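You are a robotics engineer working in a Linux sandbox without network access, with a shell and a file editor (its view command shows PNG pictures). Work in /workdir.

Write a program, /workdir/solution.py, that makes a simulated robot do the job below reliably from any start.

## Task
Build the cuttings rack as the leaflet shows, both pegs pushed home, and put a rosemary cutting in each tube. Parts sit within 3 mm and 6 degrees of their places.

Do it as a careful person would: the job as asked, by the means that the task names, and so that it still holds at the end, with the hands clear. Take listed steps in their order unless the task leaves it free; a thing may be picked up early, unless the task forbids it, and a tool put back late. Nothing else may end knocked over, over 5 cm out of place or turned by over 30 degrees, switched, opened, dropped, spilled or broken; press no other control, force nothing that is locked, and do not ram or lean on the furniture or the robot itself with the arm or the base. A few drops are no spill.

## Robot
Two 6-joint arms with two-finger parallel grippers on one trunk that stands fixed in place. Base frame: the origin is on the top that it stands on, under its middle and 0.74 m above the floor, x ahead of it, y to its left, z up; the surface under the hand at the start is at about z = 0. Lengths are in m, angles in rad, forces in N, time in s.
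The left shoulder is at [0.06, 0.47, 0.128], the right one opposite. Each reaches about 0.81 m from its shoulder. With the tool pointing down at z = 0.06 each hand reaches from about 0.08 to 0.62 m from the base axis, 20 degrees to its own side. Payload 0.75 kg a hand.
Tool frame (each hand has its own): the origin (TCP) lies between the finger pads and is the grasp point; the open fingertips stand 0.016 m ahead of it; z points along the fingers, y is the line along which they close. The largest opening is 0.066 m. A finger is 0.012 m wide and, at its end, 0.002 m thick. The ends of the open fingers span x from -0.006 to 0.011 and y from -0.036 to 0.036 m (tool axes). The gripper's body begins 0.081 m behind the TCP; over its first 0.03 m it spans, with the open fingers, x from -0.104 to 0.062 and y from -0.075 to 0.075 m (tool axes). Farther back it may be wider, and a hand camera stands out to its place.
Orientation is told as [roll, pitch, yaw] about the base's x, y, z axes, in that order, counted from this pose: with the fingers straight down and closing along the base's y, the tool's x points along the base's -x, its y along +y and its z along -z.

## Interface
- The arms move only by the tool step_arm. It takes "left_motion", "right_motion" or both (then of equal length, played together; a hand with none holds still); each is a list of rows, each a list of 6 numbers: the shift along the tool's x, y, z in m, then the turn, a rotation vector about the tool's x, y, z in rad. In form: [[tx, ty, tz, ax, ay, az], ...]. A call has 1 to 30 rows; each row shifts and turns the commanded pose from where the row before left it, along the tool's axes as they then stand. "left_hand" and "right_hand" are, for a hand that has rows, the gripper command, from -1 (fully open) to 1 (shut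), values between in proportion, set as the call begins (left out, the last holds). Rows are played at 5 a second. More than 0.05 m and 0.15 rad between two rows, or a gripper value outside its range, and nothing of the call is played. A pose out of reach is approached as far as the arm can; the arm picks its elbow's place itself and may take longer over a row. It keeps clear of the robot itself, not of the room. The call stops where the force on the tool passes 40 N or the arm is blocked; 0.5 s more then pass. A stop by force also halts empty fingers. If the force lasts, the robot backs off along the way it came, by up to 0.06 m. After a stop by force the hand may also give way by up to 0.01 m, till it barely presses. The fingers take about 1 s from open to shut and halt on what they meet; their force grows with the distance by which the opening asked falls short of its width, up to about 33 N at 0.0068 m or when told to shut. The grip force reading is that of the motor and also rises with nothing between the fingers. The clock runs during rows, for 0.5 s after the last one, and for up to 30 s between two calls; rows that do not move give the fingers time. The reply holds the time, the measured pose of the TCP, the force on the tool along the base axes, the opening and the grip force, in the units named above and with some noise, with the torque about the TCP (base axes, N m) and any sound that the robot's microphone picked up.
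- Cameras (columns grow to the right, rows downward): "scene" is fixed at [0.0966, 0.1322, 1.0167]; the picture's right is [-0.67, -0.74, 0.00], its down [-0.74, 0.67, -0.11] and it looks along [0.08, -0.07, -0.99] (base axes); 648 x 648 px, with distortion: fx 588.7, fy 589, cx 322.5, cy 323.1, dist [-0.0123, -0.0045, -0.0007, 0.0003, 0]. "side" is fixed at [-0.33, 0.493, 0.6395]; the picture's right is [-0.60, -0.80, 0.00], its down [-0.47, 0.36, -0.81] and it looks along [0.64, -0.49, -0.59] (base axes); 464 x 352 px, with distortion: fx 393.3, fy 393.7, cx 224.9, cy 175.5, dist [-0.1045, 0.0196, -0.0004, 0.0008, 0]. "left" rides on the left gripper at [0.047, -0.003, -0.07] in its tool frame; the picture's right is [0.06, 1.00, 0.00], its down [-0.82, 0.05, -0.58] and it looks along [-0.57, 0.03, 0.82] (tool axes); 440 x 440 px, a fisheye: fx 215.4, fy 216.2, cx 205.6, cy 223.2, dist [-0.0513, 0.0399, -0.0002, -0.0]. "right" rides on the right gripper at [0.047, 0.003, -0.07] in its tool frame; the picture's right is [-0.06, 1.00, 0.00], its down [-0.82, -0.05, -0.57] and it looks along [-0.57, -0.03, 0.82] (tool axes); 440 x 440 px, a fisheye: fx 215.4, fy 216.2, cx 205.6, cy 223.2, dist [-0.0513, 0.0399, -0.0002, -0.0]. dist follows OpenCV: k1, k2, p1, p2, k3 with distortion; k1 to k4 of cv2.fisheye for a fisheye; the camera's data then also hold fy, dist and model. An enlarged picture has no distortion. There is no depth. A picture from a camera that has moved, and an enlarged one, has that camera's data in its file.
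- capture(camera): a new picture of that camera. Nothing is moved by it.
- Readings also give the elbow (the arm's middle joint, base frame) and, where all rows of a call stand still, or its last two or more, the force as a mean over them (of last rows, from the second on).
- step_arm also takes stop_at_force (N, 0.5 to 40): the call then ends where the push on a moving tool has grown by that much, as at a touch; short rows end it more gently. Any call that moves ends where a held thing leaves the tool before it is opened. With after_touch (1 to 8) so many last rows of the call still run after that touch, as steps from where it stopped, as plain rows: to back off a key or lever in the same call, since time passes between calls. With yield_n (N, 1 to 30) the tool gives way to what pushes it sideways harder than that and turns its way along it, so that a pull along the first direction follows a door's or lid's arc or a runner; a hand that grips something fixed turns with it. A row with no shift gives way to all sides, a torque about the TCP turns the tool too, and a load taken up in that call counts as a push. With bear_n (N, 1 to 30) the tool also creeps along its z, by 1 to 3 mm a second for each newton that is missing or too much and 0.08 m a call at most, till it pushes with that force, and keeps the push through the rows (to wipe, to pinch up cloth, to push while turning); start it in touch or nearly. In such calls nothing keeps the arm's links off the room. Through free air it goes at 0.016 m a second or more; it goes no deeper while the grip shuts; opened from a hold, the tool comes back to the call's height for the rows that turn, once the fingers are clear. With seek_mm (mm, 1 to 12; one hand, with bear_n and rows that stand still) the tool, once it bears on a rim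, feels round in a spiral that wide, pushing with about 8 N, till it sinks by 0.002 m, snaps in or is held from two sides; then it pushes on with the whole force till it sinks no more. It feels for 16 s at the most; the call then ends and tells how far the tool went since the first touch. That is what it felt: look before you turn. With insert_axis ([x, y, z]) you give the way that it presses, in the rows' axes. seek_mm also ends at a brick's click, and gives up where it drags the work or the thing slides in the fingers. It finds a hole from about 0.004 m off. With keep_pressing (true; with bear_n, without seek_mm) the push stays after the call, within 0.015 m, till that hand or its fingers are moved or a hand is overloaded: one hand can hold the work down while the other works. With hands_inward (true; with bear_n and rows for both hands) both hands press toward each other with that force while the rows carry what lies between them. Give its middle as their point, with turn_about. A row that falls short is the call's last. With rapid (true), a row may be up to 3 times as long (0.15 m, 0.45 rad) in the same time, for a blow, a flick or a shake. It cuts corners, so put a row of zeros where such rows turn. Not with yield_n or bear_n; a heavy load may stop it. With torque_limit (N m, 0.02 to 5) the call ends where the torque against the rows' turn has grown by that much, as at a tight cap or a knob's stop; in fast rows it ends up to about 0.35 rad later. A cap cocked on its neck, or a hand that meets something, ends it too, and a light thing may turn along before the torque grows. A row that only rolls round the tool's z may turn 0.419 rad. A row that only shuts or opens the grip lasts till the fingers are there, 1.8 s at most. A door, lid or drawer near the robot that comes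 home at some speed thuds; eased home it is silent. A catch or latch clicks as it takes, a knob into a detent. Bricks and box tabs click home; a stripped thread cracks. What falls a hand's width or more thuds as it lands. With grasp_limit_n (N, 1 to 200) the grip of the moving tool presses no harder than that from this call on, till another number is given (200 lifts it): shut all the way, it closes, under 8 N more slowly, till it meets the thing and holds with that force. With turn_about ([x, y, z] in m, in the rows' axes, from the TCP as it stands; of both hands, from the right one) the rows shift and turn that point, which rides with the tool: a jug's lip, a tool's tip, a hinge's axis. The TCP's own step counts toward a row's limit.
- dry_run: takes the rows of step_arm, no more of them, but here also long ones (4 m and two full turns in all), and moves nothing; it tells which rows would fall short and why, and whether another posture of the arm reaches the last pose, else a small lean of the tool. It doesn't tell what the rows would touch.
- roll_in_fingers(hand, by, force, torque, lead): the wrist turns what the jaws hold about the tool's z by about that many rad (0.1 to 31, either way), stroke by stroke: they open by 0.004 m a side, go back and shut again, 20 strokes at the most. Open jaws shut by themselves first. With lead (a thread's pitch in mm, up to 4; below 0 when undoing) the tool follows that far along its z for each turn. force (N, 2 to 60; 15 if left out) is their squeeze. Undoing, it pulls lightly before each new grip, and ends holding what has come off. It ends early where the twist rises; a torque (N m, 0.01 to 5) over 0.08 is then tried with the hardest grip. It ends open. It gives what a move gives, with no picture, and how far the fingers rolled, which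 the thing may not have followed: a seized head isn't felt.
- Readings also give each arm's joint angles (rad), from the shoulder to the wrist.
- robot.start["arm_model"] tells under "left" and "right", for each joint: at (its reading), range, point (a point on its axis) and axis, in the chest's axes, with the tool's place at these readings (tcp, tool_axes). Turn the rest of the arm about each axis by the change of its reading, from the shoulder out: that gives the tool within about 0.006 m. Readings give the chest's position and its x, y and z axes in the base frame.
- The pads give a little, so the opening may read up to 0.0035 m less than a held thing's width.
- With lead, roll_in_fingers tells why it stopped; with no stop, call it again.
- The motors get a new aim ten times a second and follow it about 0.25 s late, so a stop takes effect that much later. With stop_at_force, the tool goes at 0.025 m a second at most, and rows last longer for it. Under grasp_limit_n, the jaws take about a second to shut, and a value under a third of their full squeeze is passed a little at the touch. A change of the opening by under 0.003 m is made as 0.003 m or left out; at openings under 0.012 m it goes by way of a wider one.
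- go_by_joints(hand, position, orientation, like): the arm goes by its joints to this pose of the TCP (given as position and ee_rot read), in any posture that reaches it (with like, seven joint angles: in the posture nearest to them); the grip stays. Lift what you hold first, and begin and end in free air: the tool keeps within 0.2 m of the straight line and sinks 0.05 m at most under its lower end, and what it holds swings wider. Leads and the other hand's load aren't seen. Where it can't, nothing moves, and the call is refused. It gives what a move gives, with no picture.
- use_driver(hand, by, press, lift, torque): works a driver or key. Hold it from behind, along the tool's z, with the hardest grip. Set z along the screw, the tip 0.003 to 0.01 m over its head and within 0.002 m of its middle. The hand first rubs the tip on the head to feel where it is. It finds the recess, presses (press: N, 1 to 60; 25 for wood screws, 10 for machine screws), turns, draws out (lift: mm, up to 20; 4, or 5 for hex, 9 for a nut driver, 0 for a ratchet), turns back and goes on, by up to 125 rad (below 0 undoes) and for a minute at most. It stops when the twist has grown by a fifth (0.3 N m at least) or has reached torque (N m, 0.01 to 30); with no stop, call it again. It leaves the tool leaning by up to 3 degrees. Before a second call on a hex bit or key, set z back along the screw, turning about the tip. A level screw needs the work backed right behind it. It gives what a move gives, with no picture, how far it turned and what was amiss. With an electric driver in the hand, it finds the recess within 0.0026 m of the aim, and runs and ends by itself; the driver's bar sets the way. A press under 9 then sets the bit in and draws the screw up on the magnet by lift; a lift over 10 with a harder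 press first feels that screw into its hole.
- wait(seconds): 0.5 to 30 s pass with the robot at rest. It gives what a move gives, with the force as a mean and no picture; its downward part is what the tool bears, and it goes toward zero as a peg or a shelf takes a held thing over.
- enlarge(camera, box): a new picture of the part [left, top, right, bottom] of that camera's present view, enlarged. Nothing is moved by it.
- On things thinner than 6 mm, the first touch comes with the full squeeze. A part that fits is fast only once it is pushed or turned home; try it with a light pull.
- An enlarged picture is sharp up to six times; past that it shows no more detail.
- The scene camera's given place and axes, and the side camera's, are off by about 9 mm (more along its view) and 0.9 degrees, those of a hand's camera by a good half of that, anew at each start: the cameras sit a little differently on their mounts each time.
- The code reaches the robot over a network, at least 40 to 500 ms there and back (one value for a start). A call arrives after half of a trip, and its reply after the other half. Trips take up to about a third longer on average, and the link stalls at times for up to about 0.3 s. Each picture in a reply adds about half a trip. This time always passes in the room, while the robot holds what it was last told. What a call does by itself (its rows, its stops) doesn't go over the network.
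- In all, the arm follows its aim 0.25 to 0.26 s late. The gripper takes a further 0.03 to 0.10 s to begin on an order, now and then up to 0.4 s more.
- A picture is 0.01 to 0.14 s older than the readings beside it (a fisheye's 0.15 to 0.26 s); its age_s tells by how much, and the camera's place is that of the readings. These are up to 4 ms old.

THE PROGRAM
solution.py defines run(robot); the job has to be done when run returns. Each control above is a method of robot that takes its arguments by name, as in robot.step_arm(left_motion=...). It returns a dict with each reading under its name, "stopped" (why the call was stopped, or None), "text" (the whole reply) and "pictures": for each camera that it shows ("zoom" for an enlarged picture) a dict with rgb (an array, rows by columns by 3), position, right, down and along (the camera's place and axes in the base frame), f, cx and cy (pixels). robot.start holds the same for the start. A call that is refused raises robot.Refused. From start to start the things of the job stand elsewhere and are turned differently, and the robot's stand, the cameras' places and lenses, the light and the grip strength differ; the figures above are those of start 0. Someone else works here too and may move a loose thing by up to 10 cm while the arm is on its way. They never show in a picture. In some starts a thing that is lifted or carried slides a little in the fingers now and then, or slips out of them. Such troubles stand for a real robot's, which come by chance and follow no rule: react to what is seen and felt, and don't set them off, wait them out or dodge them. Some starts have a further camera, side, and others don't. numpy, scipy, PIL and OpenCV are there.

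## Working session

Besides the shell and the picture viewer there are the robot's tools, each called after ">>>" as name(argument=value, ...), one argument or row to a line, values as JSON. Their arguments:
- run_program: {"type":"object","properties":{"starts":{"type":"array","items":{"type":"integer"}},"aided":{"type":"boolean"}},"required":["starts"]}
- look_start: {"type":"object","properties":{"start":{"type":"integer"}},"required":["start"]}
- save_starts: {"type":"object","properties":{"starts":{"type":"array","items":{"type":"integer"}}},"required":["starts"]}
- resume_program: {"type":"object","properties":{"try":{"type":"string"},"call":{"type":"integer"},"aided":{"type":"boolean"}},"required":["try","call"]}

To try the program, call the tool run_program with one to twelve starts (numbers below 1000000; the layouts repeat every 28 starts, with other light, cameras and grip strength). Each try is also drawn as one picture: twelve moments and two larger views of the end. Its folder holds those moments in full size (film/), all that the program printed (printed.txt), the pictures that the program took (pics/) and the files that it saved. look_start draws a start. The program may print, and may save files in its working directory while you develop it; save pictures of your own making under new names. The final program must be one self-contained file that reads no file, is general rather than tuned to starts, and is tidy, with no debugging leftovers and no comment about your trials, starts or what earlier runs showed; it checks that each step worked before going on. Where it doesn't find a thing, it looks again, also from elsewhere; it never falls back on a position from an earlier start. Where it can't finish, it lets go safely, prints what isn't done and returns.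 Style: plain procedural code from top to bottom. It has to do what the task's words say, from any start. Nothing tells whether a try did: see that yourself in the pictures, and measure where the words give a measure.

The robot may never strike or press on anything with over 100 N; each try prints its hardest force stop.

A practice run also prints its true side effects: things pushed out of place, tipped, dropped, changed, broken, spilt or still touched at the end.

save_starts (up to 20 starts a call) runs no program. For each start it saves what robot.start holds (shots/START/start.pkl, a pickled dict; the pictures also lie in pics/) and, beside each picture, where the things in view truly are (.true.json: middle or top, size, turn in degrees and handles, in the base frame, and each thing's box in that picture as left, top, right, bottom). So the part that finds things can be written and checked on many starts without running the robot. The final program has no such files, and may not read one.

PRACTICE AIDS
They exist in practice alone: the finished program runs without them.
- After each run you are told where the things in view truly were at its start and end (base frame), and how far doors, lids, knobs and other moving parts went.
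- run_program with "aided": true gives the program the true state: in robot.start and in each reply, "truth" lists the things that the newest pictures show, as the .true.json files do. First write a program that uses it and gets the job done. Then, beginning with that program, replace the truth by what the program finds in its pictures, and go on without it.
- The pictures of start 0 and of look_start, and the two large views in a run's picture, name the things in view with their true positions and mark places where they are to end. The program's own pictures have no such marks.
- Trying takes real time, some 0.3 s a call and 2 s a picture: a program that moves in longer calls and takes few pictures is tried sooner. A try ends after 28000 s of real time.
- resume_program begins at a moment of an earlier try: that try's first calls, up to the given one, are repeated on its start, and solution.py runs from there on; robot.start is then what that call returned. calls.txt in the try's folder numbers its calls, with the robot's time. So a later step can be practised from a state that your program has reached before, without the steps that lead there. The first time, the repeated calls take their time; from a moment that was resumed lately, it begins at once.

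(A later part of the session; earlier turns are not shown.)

View /workdir/v/scenes0.png

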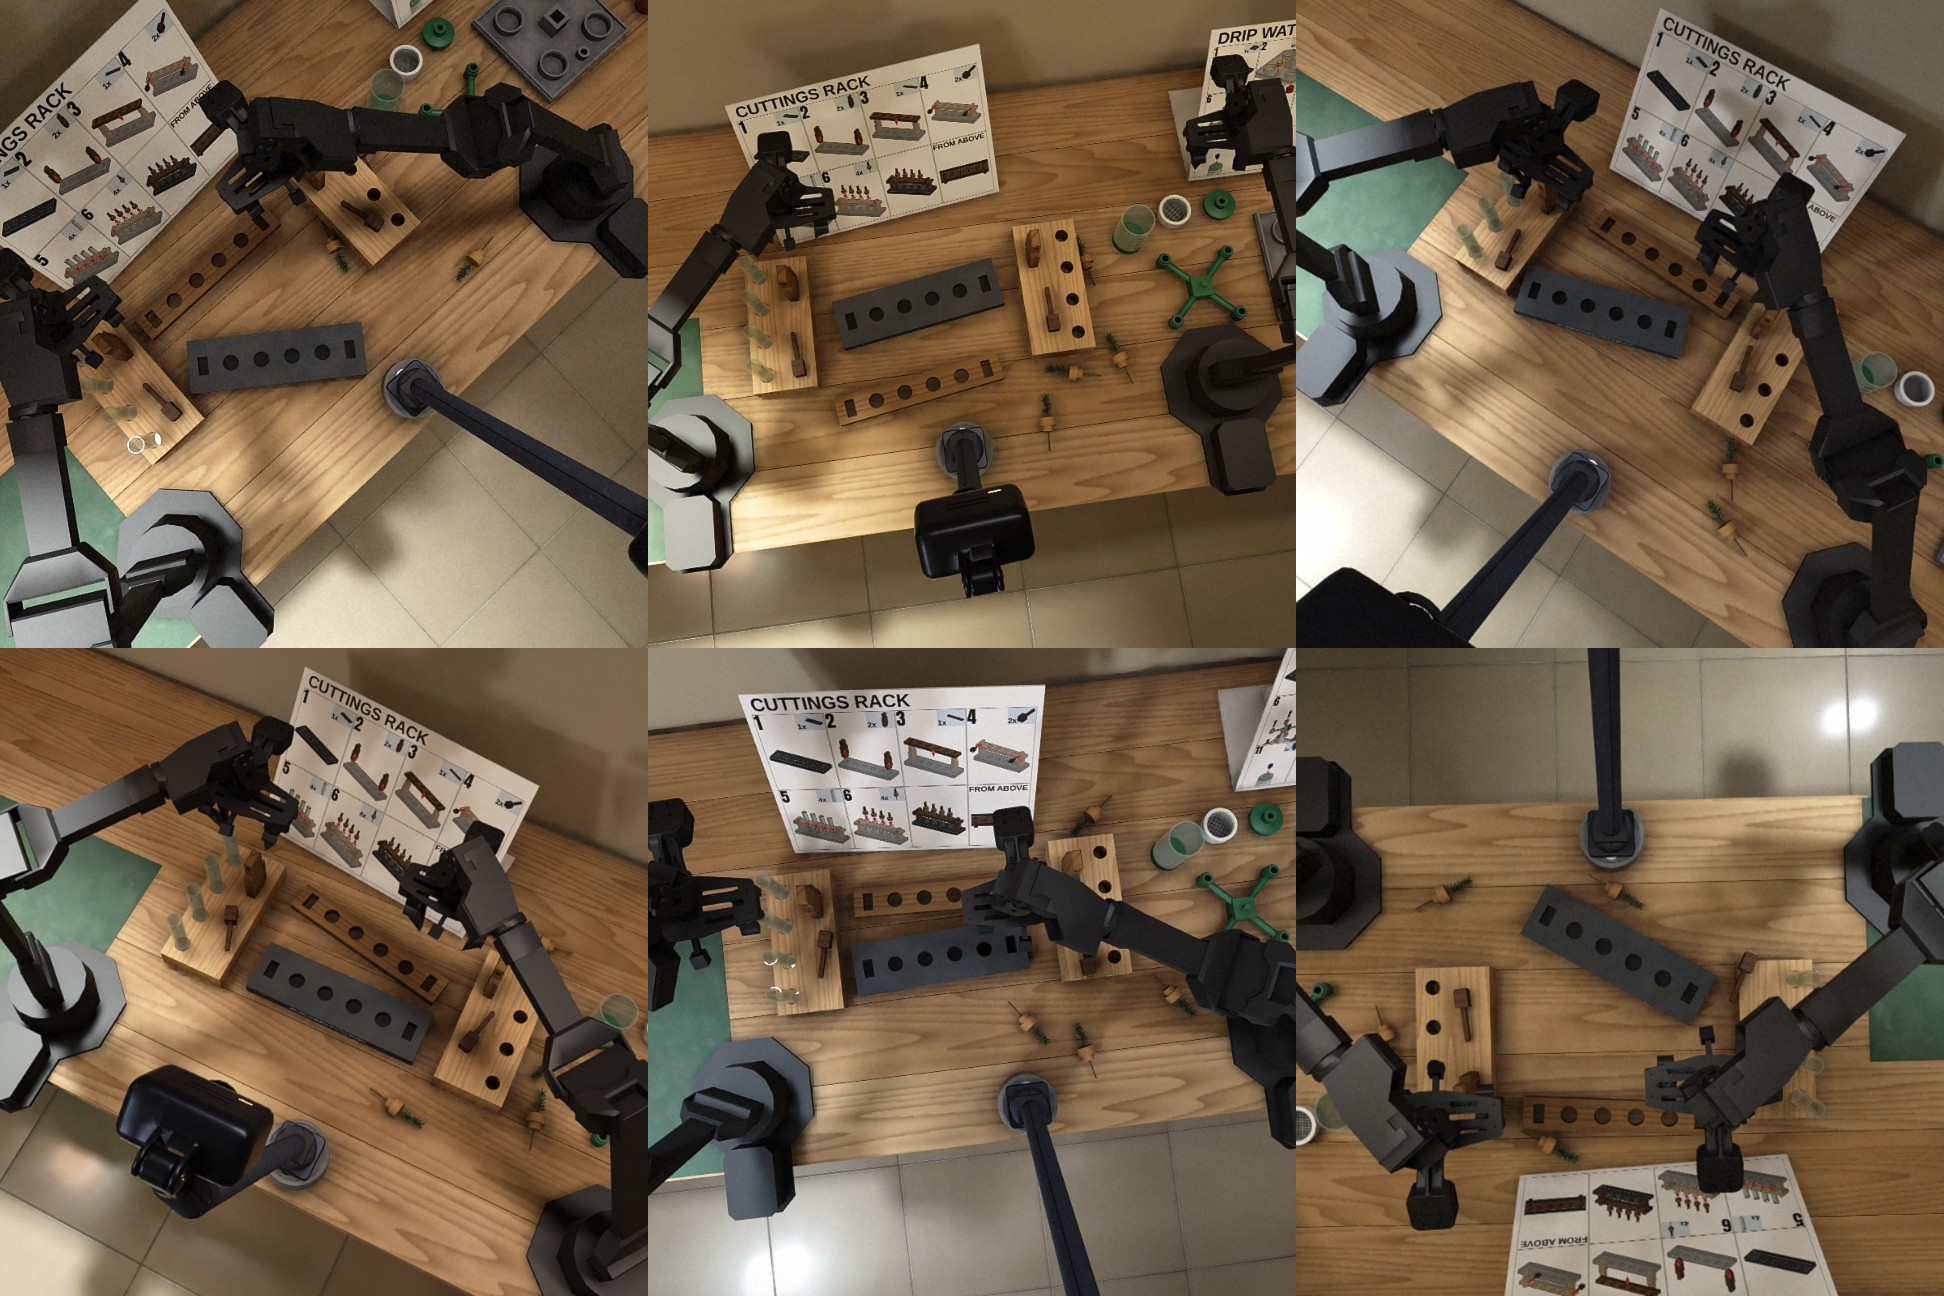

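```bash
cd /workdir; python3 -c "
import json,glob,pickle
for s in range(28):
    seen={}
    for c in ['scene','left','right','side']:
        try: d=json.load(open(f'shots/{s}/pics/000_{c}.true.json'))
        except Exception as e: continue
        for t in d['things']:
            seen[(t['name'],tuple(t['centre']))]=t
    st=pickle.load(open(f'shots/{s}/start.pkl','rb'))
    g=lambda n:[t for k,t in sorted(seen.items()) if k[0]==n]
    f=lambda t:'(%.2f,%.2f,%d)'%(t['centre'][0],t['centre'][1],t['yaw'])
    print(s,'U',[tuple(t['centre'][:2]) for t in g('oak upright')][:1],'B',*map(f,g('slate base')),'R',*map(f,g('oak rail')),'P',*map(f,g('walnut peg')),'C',*map(f,g('corked cutting')),'L',*map(f,g('rack leaflet')),len(g('clear tube')), list(st['pictures']).count('side'), st['arm_model']['left']['point'][1], st['chest position'])
"
```

```text
0 U [(0.376, -0.115)] B (0.19,0.13,54) R (0.39,0.12,-89) P (0.26,0.32,-86) (0.27,-0.13,-75) C (0.09,-0.24,-172) (0.27,-0.07,-105) (0.37,-0.22,76) (0.47,-0.16,-158) L (0.60,0.12,-85) 4 1 [0.06, 0.47, 0.0] [0.0, -0.0001, 0.128]
1 U [(0.326, -0.165)] B (0.28,0.05,98) R (0.12,0.07,-82) P (0.20,0.27,-86) (0.22,-0.18,-89) C (0.03,-0.15,85) (0.11,-0.21,163) (0.12,-0.30,106) (0.31,-0.27,-79) L 4 1 [0.06, 0.47, 0.0] [-0.0001, 0.0001, 0.128]
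2 U [(0.376, -0.115)] B (0.26,0.13,-73) R (0.40,0.09,-93) P (0.26,0.32,-80) (0.30,-0.13,-79) C (0.07,-0.24,157) (0.15,-0.20,122) (0.26,-0.30,-178) (0.48,-0.21,-170) L (0.61,0.07,-89) 4 1 [0.06, 0.47, 0.0] [-0.0001, 0.0001, 0.128]
3 U [(0.376, -0.165)] B (0.26,0.05,-90) R (0.38,0.05,-102) P (0.28,0.27,112) (0.29,-0.17,-105) C (0.14,-0.10,-11) (0.21,-0.31,99) (0.32,-0.31,-117) (0.50,-0.22,-175) L (0.58,0.11,-97) 4 1 [0.06, 0.47, 0.0] [0.0001, 0.0001, 0.1279]
4 U [(0.376, -0.115)] B (0.27,0.12,-87) R (0.37,0.11,-92) P (0.24,-0.12,-85) (0.29,0.31,77) C (0.07,-0.11,102) (0.13,-0.02,-54) (0.15,-0.28,-53) (0.48,-0.18,-143) L (0.56,0.14,-95) 4 1 [0.06, 0.47, 0.0] [-0.0001, 0.0001, 0.1282]
5 U [(0.376, -0.215)] B (0.18,0.01,60) R (0.43,0.00,-93) P (0.22,0.19,-115) (0.27,-0.23,-83) C (0.08,0.00,147) (0.08,-0.27,-152) (0.30,-0.36,107) (0.47,-0.11,151) L (0.61,0.06,-87) 4 1 [0.06, 0.47, 0.0] [0.0, -0.0, 0.1279]
6 U [(0.376, -0.115)] B (0.28,0.11,-95) R (0.39,0.10,-89) P (0.26,-0.13,150) (0.28,0.32,-98) C (0.12,0.09,-153) (0.15,-0.14,-177) (0.16,-0.06,-31) (0.25,-0.29,-104) L (0.56,0.07,-92) 4 1 [0.06, 0.47, 0.0] [0.0001, 0.0001, 0.1279]
7 U [(0.376, -0.315)] B (0.28,-0.10,-94) R (0.40,-0.11,-89) P (0.26,0.12,-63) (0.28,-0.32,-87) C (0.07,-0.14,-119) (0.20,-0.08,-55) (0.29,-0.48,137) (0.47,-0.46,-10) L (0.58,-0.11,-90) 4 1 [0.06, 0.47, 0.0] [-0.0, 0.0001, 0.1281]
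8 U [(0.326, -0.165)] B (0.23,0.04,-89) R (0.32,0.07,-91) P (0.20,-0.18,-90) (0.20,0.28,-94) C (0.01,-0.27,78) (0.12,-0.22,23) (0.25,-0.32,68) (0.46,-0.23,156) L 4 1 [0.06, 0.47, 0.0] [-0.0, -0.0002, 0.1281]
9 U [(0.376, -0.215)] B (0.20,0.01,58) R (0.39,0.01,-92) P (0.24,0.22,-88) (0.26,-0.22,94) C (0.15,-0.25,57) (0.16,-0.19,-83) (0.24,-0.41,-174) (0.49,-0.25,-115) L (0.58,0.03,-93) 4 1 [0.06, 0.47, 0.0] [0.0002, -0.0, 0.1282]
10 U [(0.376, -0.215)] B (0.28,0.00,-97) R (0.41,0.01,-81) P (0.27,0.22,-88) (0.28,-0.24,-76) C (0.07,-0.25,-127) (0.14,-0.18,177) (0.32,-0.37,4) (0.37,-0.33,-77) L (0.58,-0.10,-89) 4 1 [0.06, 0.47, 0.0] [0.0003, 0.0001, 0.1279]
11 U [(0.376, -0.215)] B (0.20,0.04,-89) R (0.39,0.01,-90) P (0.25,0.23,-93) (0.26,-0.23,-87) C (0.07,-0.18,63) (0.21,-0.36,-70) (0.30,-0.17,-102) (0.44,-0.11,179) L (0.55,0.01,-90) 4 1 [0.06, 0.47, 0.0] [-0.0001, -0.0001, 0.1279]
12 U [(0.376, -0.015)] B (0.17,0.19,134) R (0.39,0.20,81) P (0.24,0.43,-87) (0.26,-0.02,-87) C (0.09,-0.03,8) (0.18,-0.16,-125) (0.29,-0.07,-90) (0.55,-0.04,-106) L 4 1 [0.06, 0.47, 0.0] [-0.0002, -0.0001, 0.1279]
13 U [(0.376, -0.215)] B (0.20,-0.01,70) R (0.35,0.01,-96) P (0.28,0.23,-95) (0.29,-0.23,-108) C (0.02,-0.28,156) (0.14,-0.25,-171) (0.32,-0.33,57) (0.43,-0.34,-131) L (0.56,0.06,-94) 4 1 [0.06, 0.47, 0.0] [0.0, 0.0001, 0.1278]
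14 U [(0.376, -0.215)] B (0.14,0.07,98) R (0.36,0.02,-79) P (0.27,0.22,-94) (0.29,-0.23,-74) C (0.10,-0.34,-125) (0.11,-0.16,108) (0.17,-0.26,-33) (0.27,-0.35,42) L (0.55,-0.09,-86) 4 1 [0.06, 0.47, 0.0] [0.0002, 0.0001, 0.1281]
15 U [(0.376, -0.115)] B (0.17,0.08,-106) R (0.34,0.09,-100) P (0.25,0.32,-85) (0.28,-0.14,-82) C (0.04,-0.22,-105) (0.16,-0.15,-28) (0.21,-0.27,-9) (0.42,-0.24,86) L (0.59,0.15,-85) 4 1 [0.06, 0.47, 0.0] [-0.0001, 0.0002, 0.1279]
16 U [(0.376, -0.215)] B (0.17,0.01,111) R (0.39,0.00,-90) P (0.28,-0.23,-105) (0.29,0.22,-84) C (0.14,-0.23,155) (0.29,-0.32,-87) (0.31,0.00,-50) (0.46,-0.27,21) L (0.56,0.03,-96) 4 1 [0.06, 0.47, 0.0] [-0.0002, 0.0, 0.1281]
17 U [(0.376, -0.115)] B (0.30,0.11,-78) R (0.42,0.11,-89) P (0.24,-0.12,-89) (0.26,0.31,83) C (0.06,-0.19,68) (0.16,-0.06,-105) (0.29,-0.22,-106) (0.50,-0.19,140) L (0.58,0.12,-88) 4 1 [0.06, 0.47, 0.0] [-0.0, -0.0, 0.128]
18 U [(0.326, -0.165)] B (0.21,0.04,-93) R (0.38,0.07,-95) P (0.22,0.27,-97) (0.24,-0.18,-92) C (0.07,-0.11,13) (0.09,0.08,125) (0.24,-0.28,67) (0.52,-0.20,179) L 4 1 [0.06, 0.47, 0.0] [-0.0, -0.0, 0.1279]
19 U [(0.376, -0.115)] B (0.26,0.07,95) R (0.40,0.10,77) P (0.26,-0.11,9) (0.29,0.32,-81) C (0.11,-0.26,-64) (0.12,-0.00,-24) (0.15,0.17,0) (0.35,-0.24,-52) L (0.57,0.06,-89) 4 1 [0.06, 0.47, 0.0] [-0.0001, -0.0, 0.1279]
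20 U [(0.376, -0.215)] B (0.27,0.01,-92) R (0.41,-0.00,-90) P (0.24,0.22,-89) (0.25,-0.22,-90) C (0.12,0.03,126) (0.23,-0.32,-103) (0.30,-0.33,-124) (0.47,-0.38,2) L (0.56,0.06,-95) 4 1 [0.06, 0.47, 0.0] [0.0001, -0.0001, 0.128]
21 U [(0.376, -0.215)] B (0.17,0.00,77) R (0.33,0.00,-76) P (0.24,0.22,-82) (0.27,-0.23,-89) C (0.14,-0.26,30) (0.30,-0.36,97) (0.36,-0.34,-99) (0.48,-0.19,-161) L (0.56,0.09,-94) 4 1 [0.06, 0.47, 0.0] [0.0002, -0.0, 0.128]
22 U [(0.376, -0.015)] B (0.14,0.19,75) R (0.40,0.18,-105) P (0.25,-0.02,-82) (0.25,0.42,-84) C (0.17,-0.07,38) (0.26,-0.17,-175) (0.30,0.08,82) (0.57,-0.09,-33) L 4 1 [0.06, 0.47, 0.0] [-0.0, -0.0, 0.1283]
23 U [(0.376, -0.015)] B (0.15,0.20,-121) R (0.36,0.21,-83) P (0.24,-0.04,-91) (0.26,0.42,-91) C (0.15,-0.15,-138) (0.17,-0.03,-22) (0.27,-0.22,82) (0.54,-0.06,76) L 4 1 [0.06, 0.47, 0.0] [0.0001, -0.0001, 0.1282]
24 U [(0.376, -0.165)] B (0.19,0.07,120) R (0.36,0.07,-93) P (0.25,0.28,-88) (0.28,-0.19,-85) C (0.01,-0.14,72) (0.21,-0.30,123) (0.46,-0.28,115) (0.53,-0.28,-6) L (0.59,0.01,-96) 4 1 [0.06, 0.47, 0.0] [-0.0001, -0.0001, 0.128]
25 U [(0.376, -0.215)] B (0.22,0.00,81) R (0.35,0.02,-96) P (0.28,-0.23,-28) (0.29,0.21,-50) C (0.17,-0.26,-23) (0.33,-0.33,-75) (0.41,-0.34,84) (0.47,-0.26,-137) L (0.59,0.10,-91) 4 1 [0.06, 0.47, 0.0] [-0.0001, -0.0, 0.1278]
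26 U [(0.376, -0.215)] B (0.26,0.00,-90) R (0.44,0.01,90) P (0.26,-0.23,-79) (0.28,0.22,-94) C (0.12,-0.02,54) (0.12,-0.10,-131) (0.35,-0.11,29) (0.47,-0.29,166) L (0.60,0.04,-89) 4 1 [0.06, 0.47, 0.0] [-0.0002, -0.0, 0.1277]
27 U [(0.376, -0.115)] B (0.26,0.10,-90) R (0.39,0.10,-86) P (0.26,0.33,-79) (0.28,-0.14,-74) C (0.11,-0.02,43) (0.15,0.12,-151) (0.18,-0.28,-101) (0.24,-0.28,-139) L (0.58,0.01,-91) 4 1 [0.06, 0.47, 0.0] [0.0001, 0.0, 0.1279]
```

```bash
cd /workdir; cat > solution.py <<'E'
import numpy as np, pickle
from PIL import Image
def run(robot):
    def z(cam, box, name):
        r = robot.enlarge(camera=cam, box=box)
        p = r['pictures']['zoom']
        print(name, {k:(v if k!='rgb' else v.shape) for k,v in p.items()})
        Image.fromarray(p['rgb']).save(name+'.png')
    z('scene',[85,30,405,215],'all')
    z('scene',[95,55,175,135],'l1')
    z('scene',[170,55,250,135],'l2')
    z('scene',[245,55,325,135],'l3')
    z('scene',[315,55,395,135],'l4')
    z('scene',[120,130,200,210],'l5')
    z('scene',[190,130,270,210],'l6')
    z('scene',[255,130,335,210],'l7')
    z('scene',[75,215,215,375],'lefth')
    z('scene',[380,170,520,340],'righth')
    z('scene',[340,330,480,440],'cut')
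    z('scene',[190,220,390,360],'base')
    r=robot.capture(camera='side'); print(r['text'])
    print([m for m in dir(robot) if not m.startswith('_')])
E
```

```text
(no output)
```

>>> run_program(
  starts=[4],
  aided=true,
)

```text
start 4: the program ran to its end; ended at 7 s after 13 calls; force stops 0; side effects: none; picture: runs/003_start4/film.png
truly, at the start (base frame, m): slate base middle [0.265, 0.118, 0.012], turned -87.0 degrees; oak rail middle [0.371, 0.107, 0.008], turned -92.0 degrees; oak upright middle [0.376, 0.315, 0.081], turned -90.0 degrees; walnut peg middle [0.289, 0.311, 0.05], turned 77.0 degrees; clear tube middle [0.226, 0.375, 0.067], turned -90.0 degrees; clear tube middle [0.286, 0.375, 0.067], turned -90.0 degrees; clear tube middle [0.346, 0.375, 0.067], turned -90.0 degrees; clear tube middle [0.406, 0.375, 0.067], turned -90.0 degrees; oak upright middle [0.376, -0.115, 0.091], turned -90.0 degrees; walnut peg middle [0.24, -0.124, 0.06], turned -85.0 degrees; corked cutting middle [0.134, -0.019, 0.015], turned -54.0 degrees; corked cutting middle [0.152, -0.275, 0.014], turned -53.0 degrees; corked cutting middle [0.071, -0.114, 0.015], turned 102.0 degrees; corked cutting middle [0.484, -0.18, 0.015], turned -143.0 degrees; rack leaflet middle [0.557, 0.135, 0.133], turned -95.0 degrees; water tank middle [0.399, -0.305, 0.05], turned -90.0 degrees
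truly, at the end (base frame, m): slate base middle [0.265, 0.118, 0.012], turned -87.0 degrees; oak rail middle [0.371, 0.107, 0.008], turned -92.0 degrees; oak upright middle [0.376, 0.315, 0.081], turned -90.0 degrees; walnut peg middle [0.289, 0.311, 0.05], turned 77.0 degrees; clear tube middle [0.226, 0.375, 0.067], turned -90.0 degrees; clear tube middle [0.286, 0.375, 0.067], turned -90.0 degrees; clear tube middle [0.346, 0.375, 0.067], turned -90.0 degrees; clear tube middle [0.406, 0.375, 0.067], turned -90.0 degrees; oak upright middle [0.376, -0.115, 0.091], turned -90.0 degrees; walnut peg middle [0.24, -0.124, 0.06], turned -85.0 degrees; corked cutting middle [0.134, -0.019, 0.015], turned -54.0 degrees; corked cutting middle [0.152, -0.275, 0.014], turned -53.0 degrees; corked cutting middle [0.071, -0.114, 0.015], turned 102.0 degrees; corked cutting middle [0.484, -0.18, 0.015], turned -143.0 degrees; rack leaflet middle [0.557, 0.135, 0.133], turned -95.0 degrees; water tank middle [0.399, -0.305, 0.05], turned -90.0 degrees
: array([ 0.0672, -0.0091, -0.9977]), 'f': 4755.1, 'cx': 1231.7, 'cy': 2162.1, 'age_s': 0.039, 'rgb': (648, 648, 3)}
l3 {'position': array([0.1668, 0.0712, 1.0341]), 'right': array([-0.1339, -0.991 ,  0.    ]), 'down': array([-0.9887,  0.1336, -0.0678]), 'along': array([ 0.0672, -0.0091, -0.9977]), 'f': 4764.8, 'cx': 627.5, 'cy': 2164.5, 'age_s': 0.053, 'rgb': (648, 648, 3)}
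l4 {'position': array([0.1668, 0.0712, 1.0341]), 'right': array([-0.1339, -0.991 ,  0.    ]), 'down': array([-0.9887,  0.1336, -0.0678]), 'along': array([ 0.0672, -0.0091, -0.9977]), 'f': 4764.8, 'cx': 61.7, 'cy': 2164.5, 'age_s': 0.034, 'rgb': (648, 648, 3)}
l5 {'position': array([0.1668, 0.0712, 1.0341]), 'right': array([-0.1339, -0.991 ,  0.    ]), 'down': array([-0.9887,  0.1336, -0.0678]), 'along': array([ 0.0672, -0.0091, -0.9977]), 'f': 4760.0, 'cx': 1635.7, 'cy': 1558.2, 'age_s': 0.039, 'rgb': (648, 648, 3)}
l6 {'position': array([0.1668, 0.0712, 1.0341]), 'right': array([-0.1339, -0.991 ,  0.    ]), 'down': array([-0.9887,  0.1336, -0.0678]), 'along': array([ 0.0672, -0.0091, -0.9977]), 'f': 4774.6, 'cx': 1072.1, 'cy': 1561.4, 'age_s': 0.043, 'rgb': (648, 648, 3)}
l7 {'position': array([0.1668, 0.0712, 1.0341]), 'right': array([-0.1339, -0.991 ,  0.    ]), 'down': array([-0.9887,  0.1336, -0.0678]), 'along': array([ 0.0672, -0.0091, -0.9977]), 'f': 4779.4, 'cx': 546.5, 'cy': 1562.2, 'age_s': 0.047, 'rgb': (648, 648, 3)}
lefth {'position': array([0.1668, 0.0712, 1.0341]), 'right': array([-0.1339, -0.991 ,  0.    ]), 'down': array([-0.9887,  0.1336, -0.0678]), 'along': array([ 0.0672, -0.0091, -0.9977]), 'f': 2388.5, 'cx': 1043.0, 'cy': 437.3, 'age_s': 0.038, 'rgb': (648, 648, 3)}
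righth {'position': array([0.1668, 0.0712, 1.0341]), 'right': array([-0.1339, -0.991 ,  0.    ]), 'down': array([-0.9887,  0.1336, -0.0678]), 'along': array([ 0.0672, -0.0091, -0.9977]), 'f': 2250.5, 'cx': -162.2, 'cy': 583.3, 'age_s': 0.039, 'rgb': (648, 648, 3)}
cut {'position': array([0.1668, 0.0712, 1.0341]), 'right': array([-0.1339, -0.991 ,  0.    ]), 'down': array([-0.9887,  0.1336, -0.0678]), 'along': array([ 0.0672, -0.0091, -0.9977]), 'f': 2731.9, 'cx': -81.2, 'cy': 37.4, 'age_s': 0.039, 'rgb': (648, 648, 3)}
base {'position': array([0.1668, 0.0712, 1.0341]), 'right': array([-0.1339, -0.991 ,  0.    ]), 'down': array([-0.9887,  0.1336, -0.0678]), 'along': array([ 0.0672, -0.0091, -0.9977]), 'f': 1913.4, 'cx': 429.4, 'cy': 431.0, 'age_s': 0.04, 'rgb': (648, 648, 3)}
taken
['Refused', 'start']
```

```bash
cd /workdir; ls -R runs/003_start4 | head -80; cat runs/003_start4/calls.txt | head -20
```

```text
runs/003_start4:
all.png
base.png
calls.txt
cut.png
film
film.png
l1.png
l2.png
l3.png
l4.png
l5.png
l6.png
l7.png
lefth.png
pics
printed.txt
righth.png
solution.py

runs/003_start4/film:
00_0s.png
01_0s.png
02_0s.png
03_5s.png
04_5s.png
05_5s.png
06_5s.png
07_5s.png
08_5s.png
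09_7s.png
10_7s.png
11_7s.png

runs/003_start4/pics:
000_left.json
000_left.png
000_right.json
000_right.png
000_scene.json
000_scene.png
000_side.json
000_side.png
001_zoom.json
001_zoom.png
002_zoom.json
002_zoom.png
003_zoom.json
003_zoom.png
004_zoom.json
004_zoom.png
005_zoom.json
005_zoom.png
006_zoom.json
006_zoom.png
007_zoom.json
007_zoom.png
008_zoom.json
008_zoom.png
009_zoom.json
009_zoom.png
010_zoom.json
010_zoom.png
012_zoom.json
012_zoom.png
013_zoom.json
013_zoom.png
014_side.json
014_side.png
1 0.1 s enlarge
2 0.7 s enlarge
3 1.2 s enlarge
4 1.8 s enlarge
5 2.3 s enlarge
6 2.9 s enlarge
7 3.4 s enlarge
8 3.9 s enlarge
9 4.5 s enlarge
10 5.1 s enlarge
11 5.6 s enlarge
12 6.2 s enlarge
13 6.8 s capture
```

```bash
cd /workdir; python3 -c "
from PIL import Image
d='runs/003_start4/'
W=Image.new('RGB',(648*3,648*2))
for i,n in enumerate(['l1','l2','l3','l4','l5','l6']): W.paste(Image.open(d+n+'.png'),((i%3)*648,(i//3)*648))
W.save('v/a.png')
W=Image.new('RGB',(648*3,648*2))
for i,n in enumerate(['l7','all','lefth','righth','cut','base']): W.paste(Image.open(d+n+'.png'),((i%3)*648,(i//3)*648))
W.save('v/b.png')
"
```

```text
(no output)
```

View /workdir/v/a.png

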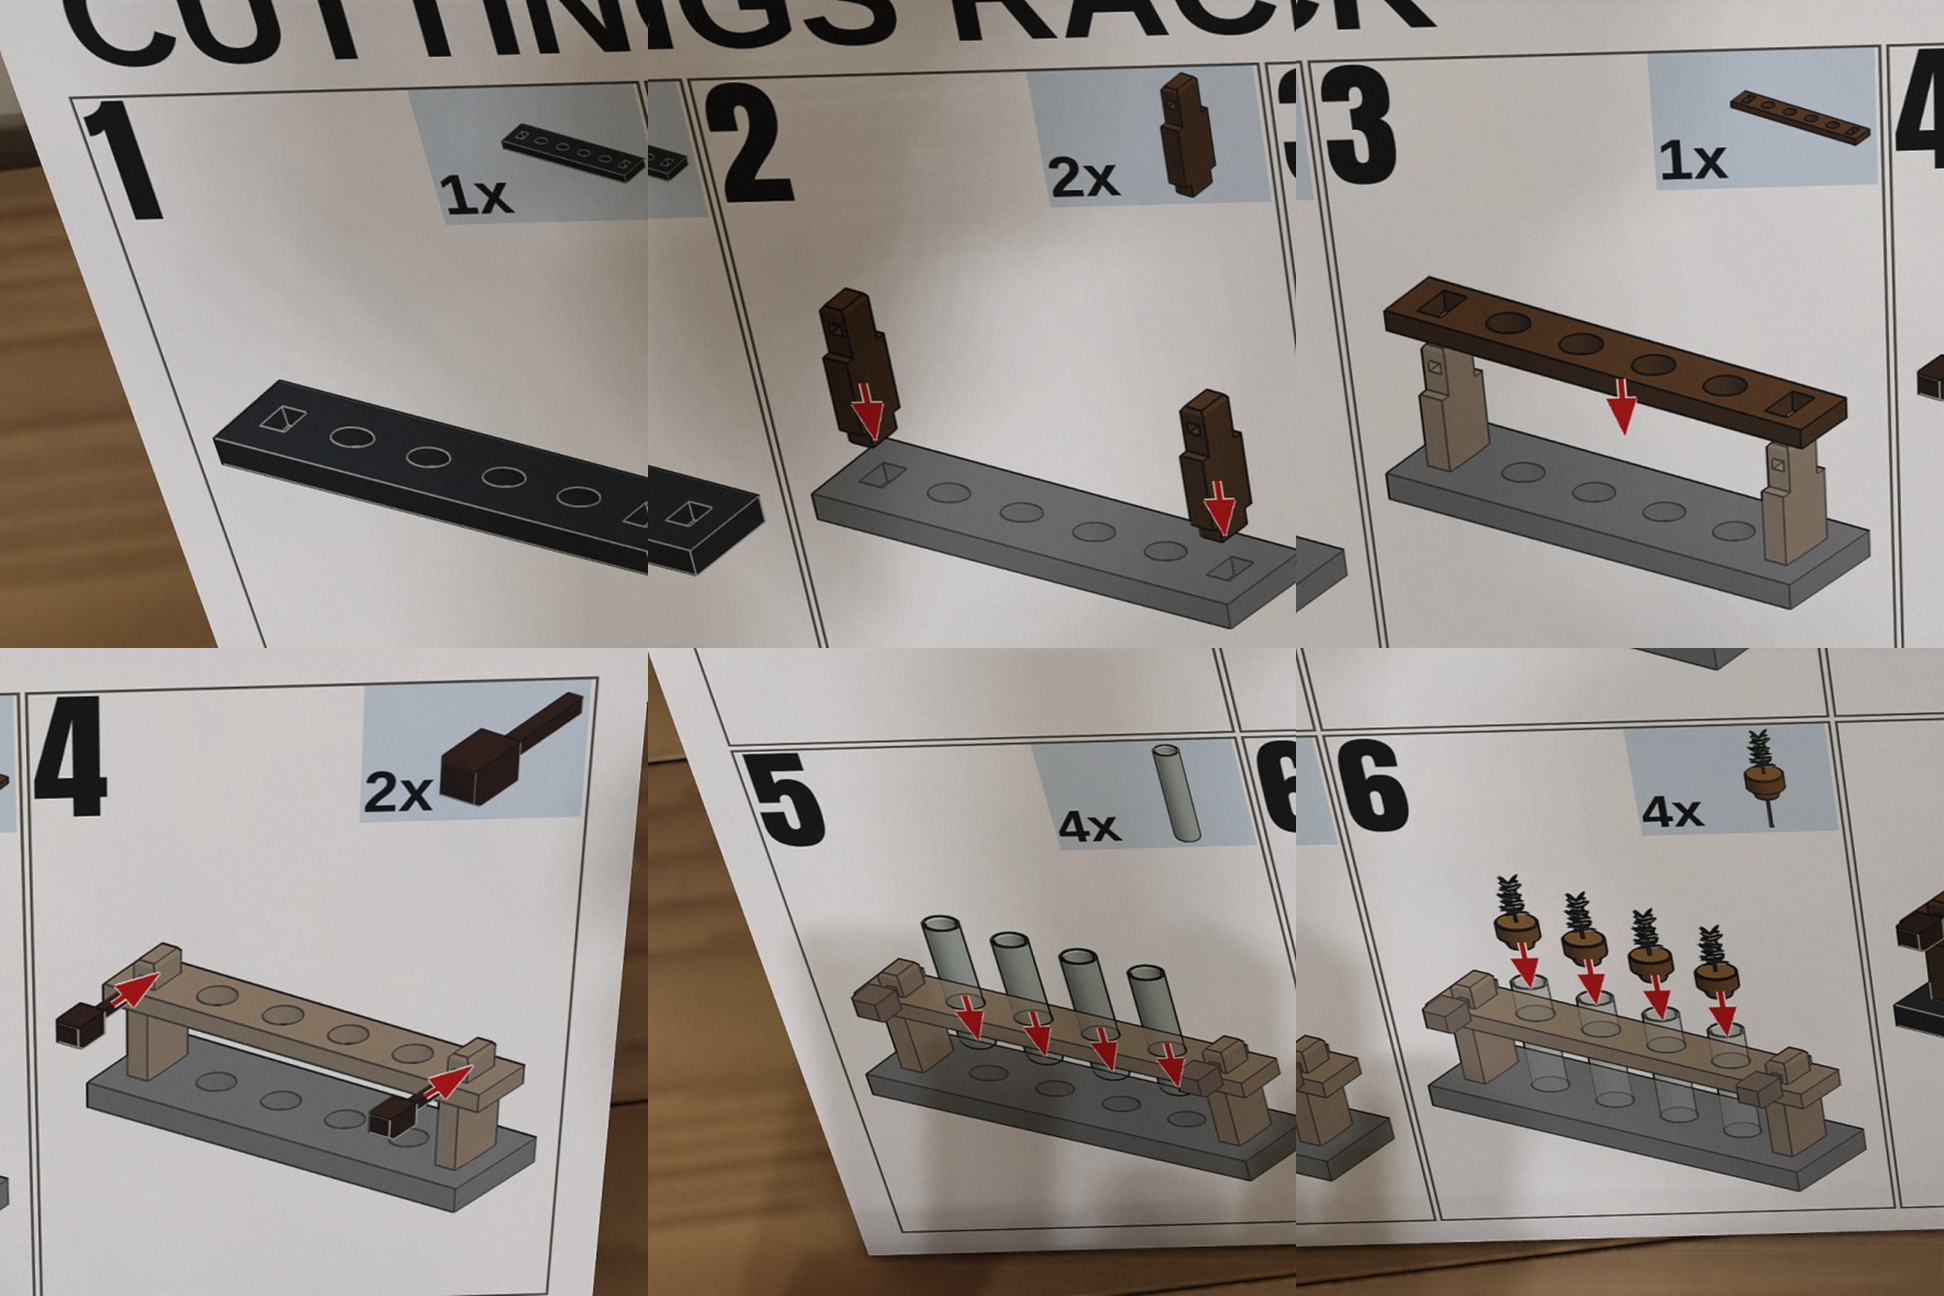

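View /workdir/v/b.png

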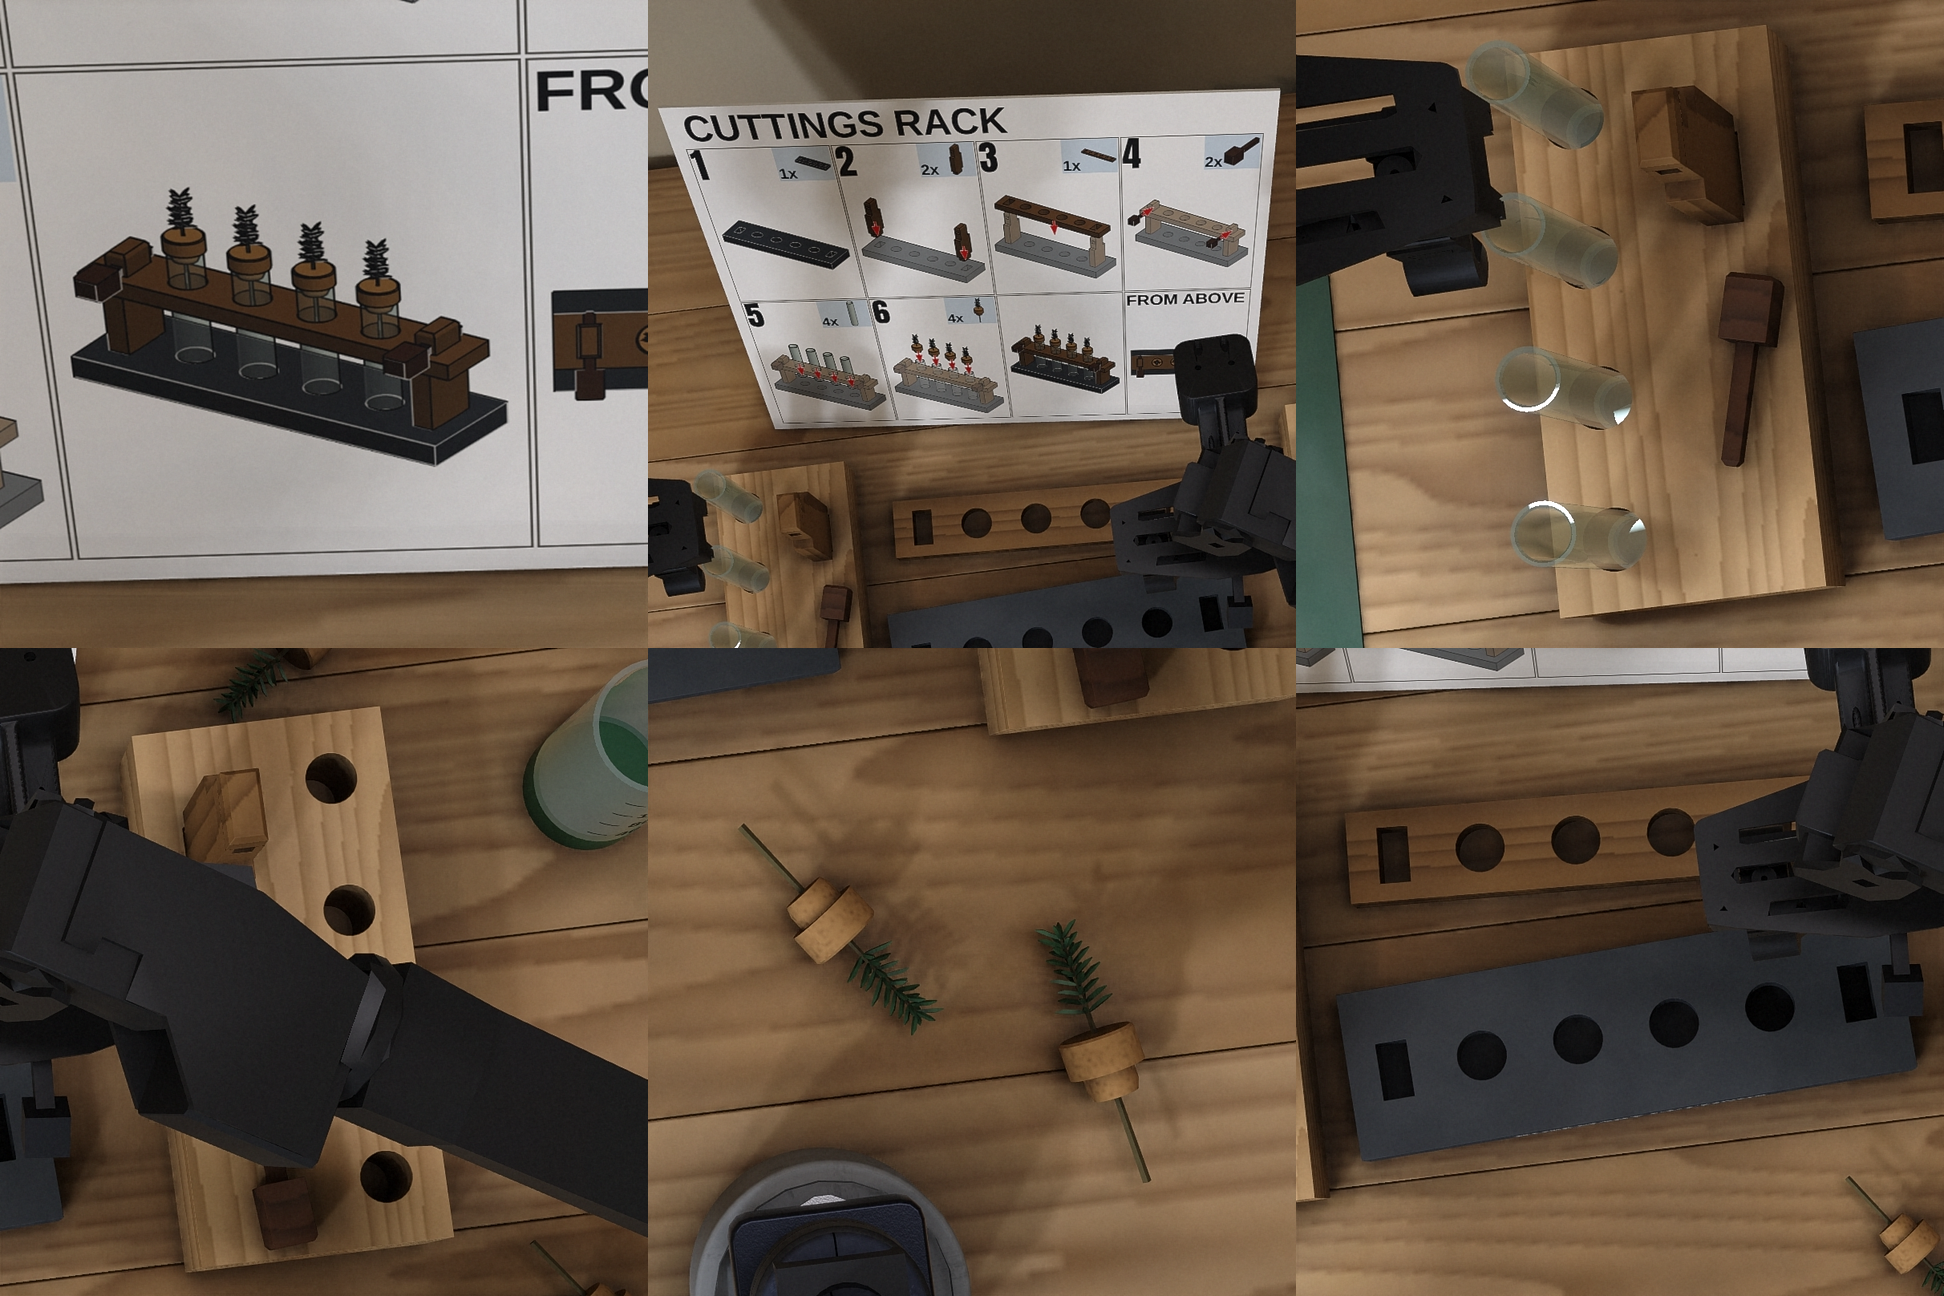

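>>> look_start(
  start=4,
)

```text
time: 0.0
left_position: [0.3046, 0.3631, 0.3296]
left_ee_rot: [0.005, 0.007, 0.0]
left_force: [-0.4, -0.4, 0.6]
left_wrist_torque: [0.01, -0.05, 0.0]
left_opening: 0.066
left_grip_force: 0.1
left_joint angles: [0.414, -0.246, 0.0, 1.492, -0.002, 1.906, 0.412]
left_elbow: [0.046, 0.476, 0.4341]
right_position: [0.2896, -0.0065, 0.2186]
right_ee_rot: [-0.013, 0.007, 0.002]
right_force: [0.6, 0.4, 0.9]
right_wrist_torque: [-0.02, 0.0, 0.0]
right_opening: 0.066
right_grip_force: 0.0
right_joint angles: [1.11, 0.684, 0.0, 0.564, 0.002, 1.908, 1.108]
right_elbow: [0.1649, -0.2588, 0.3227]
chest position: [-0.0001, 0.0001, 0.1282]
chest axes: [[1.0, 0.0, 0.0], [0.0, 1.0, 0.0], [0.0, 0.0, 1.0]]
pictures: runs/004_start4/pics/000_scene.png, runs/004_start4/pics/000_right.png, runs/004_start4/pics/000_left.png, runs/004_start4/pics/000_side.png
```

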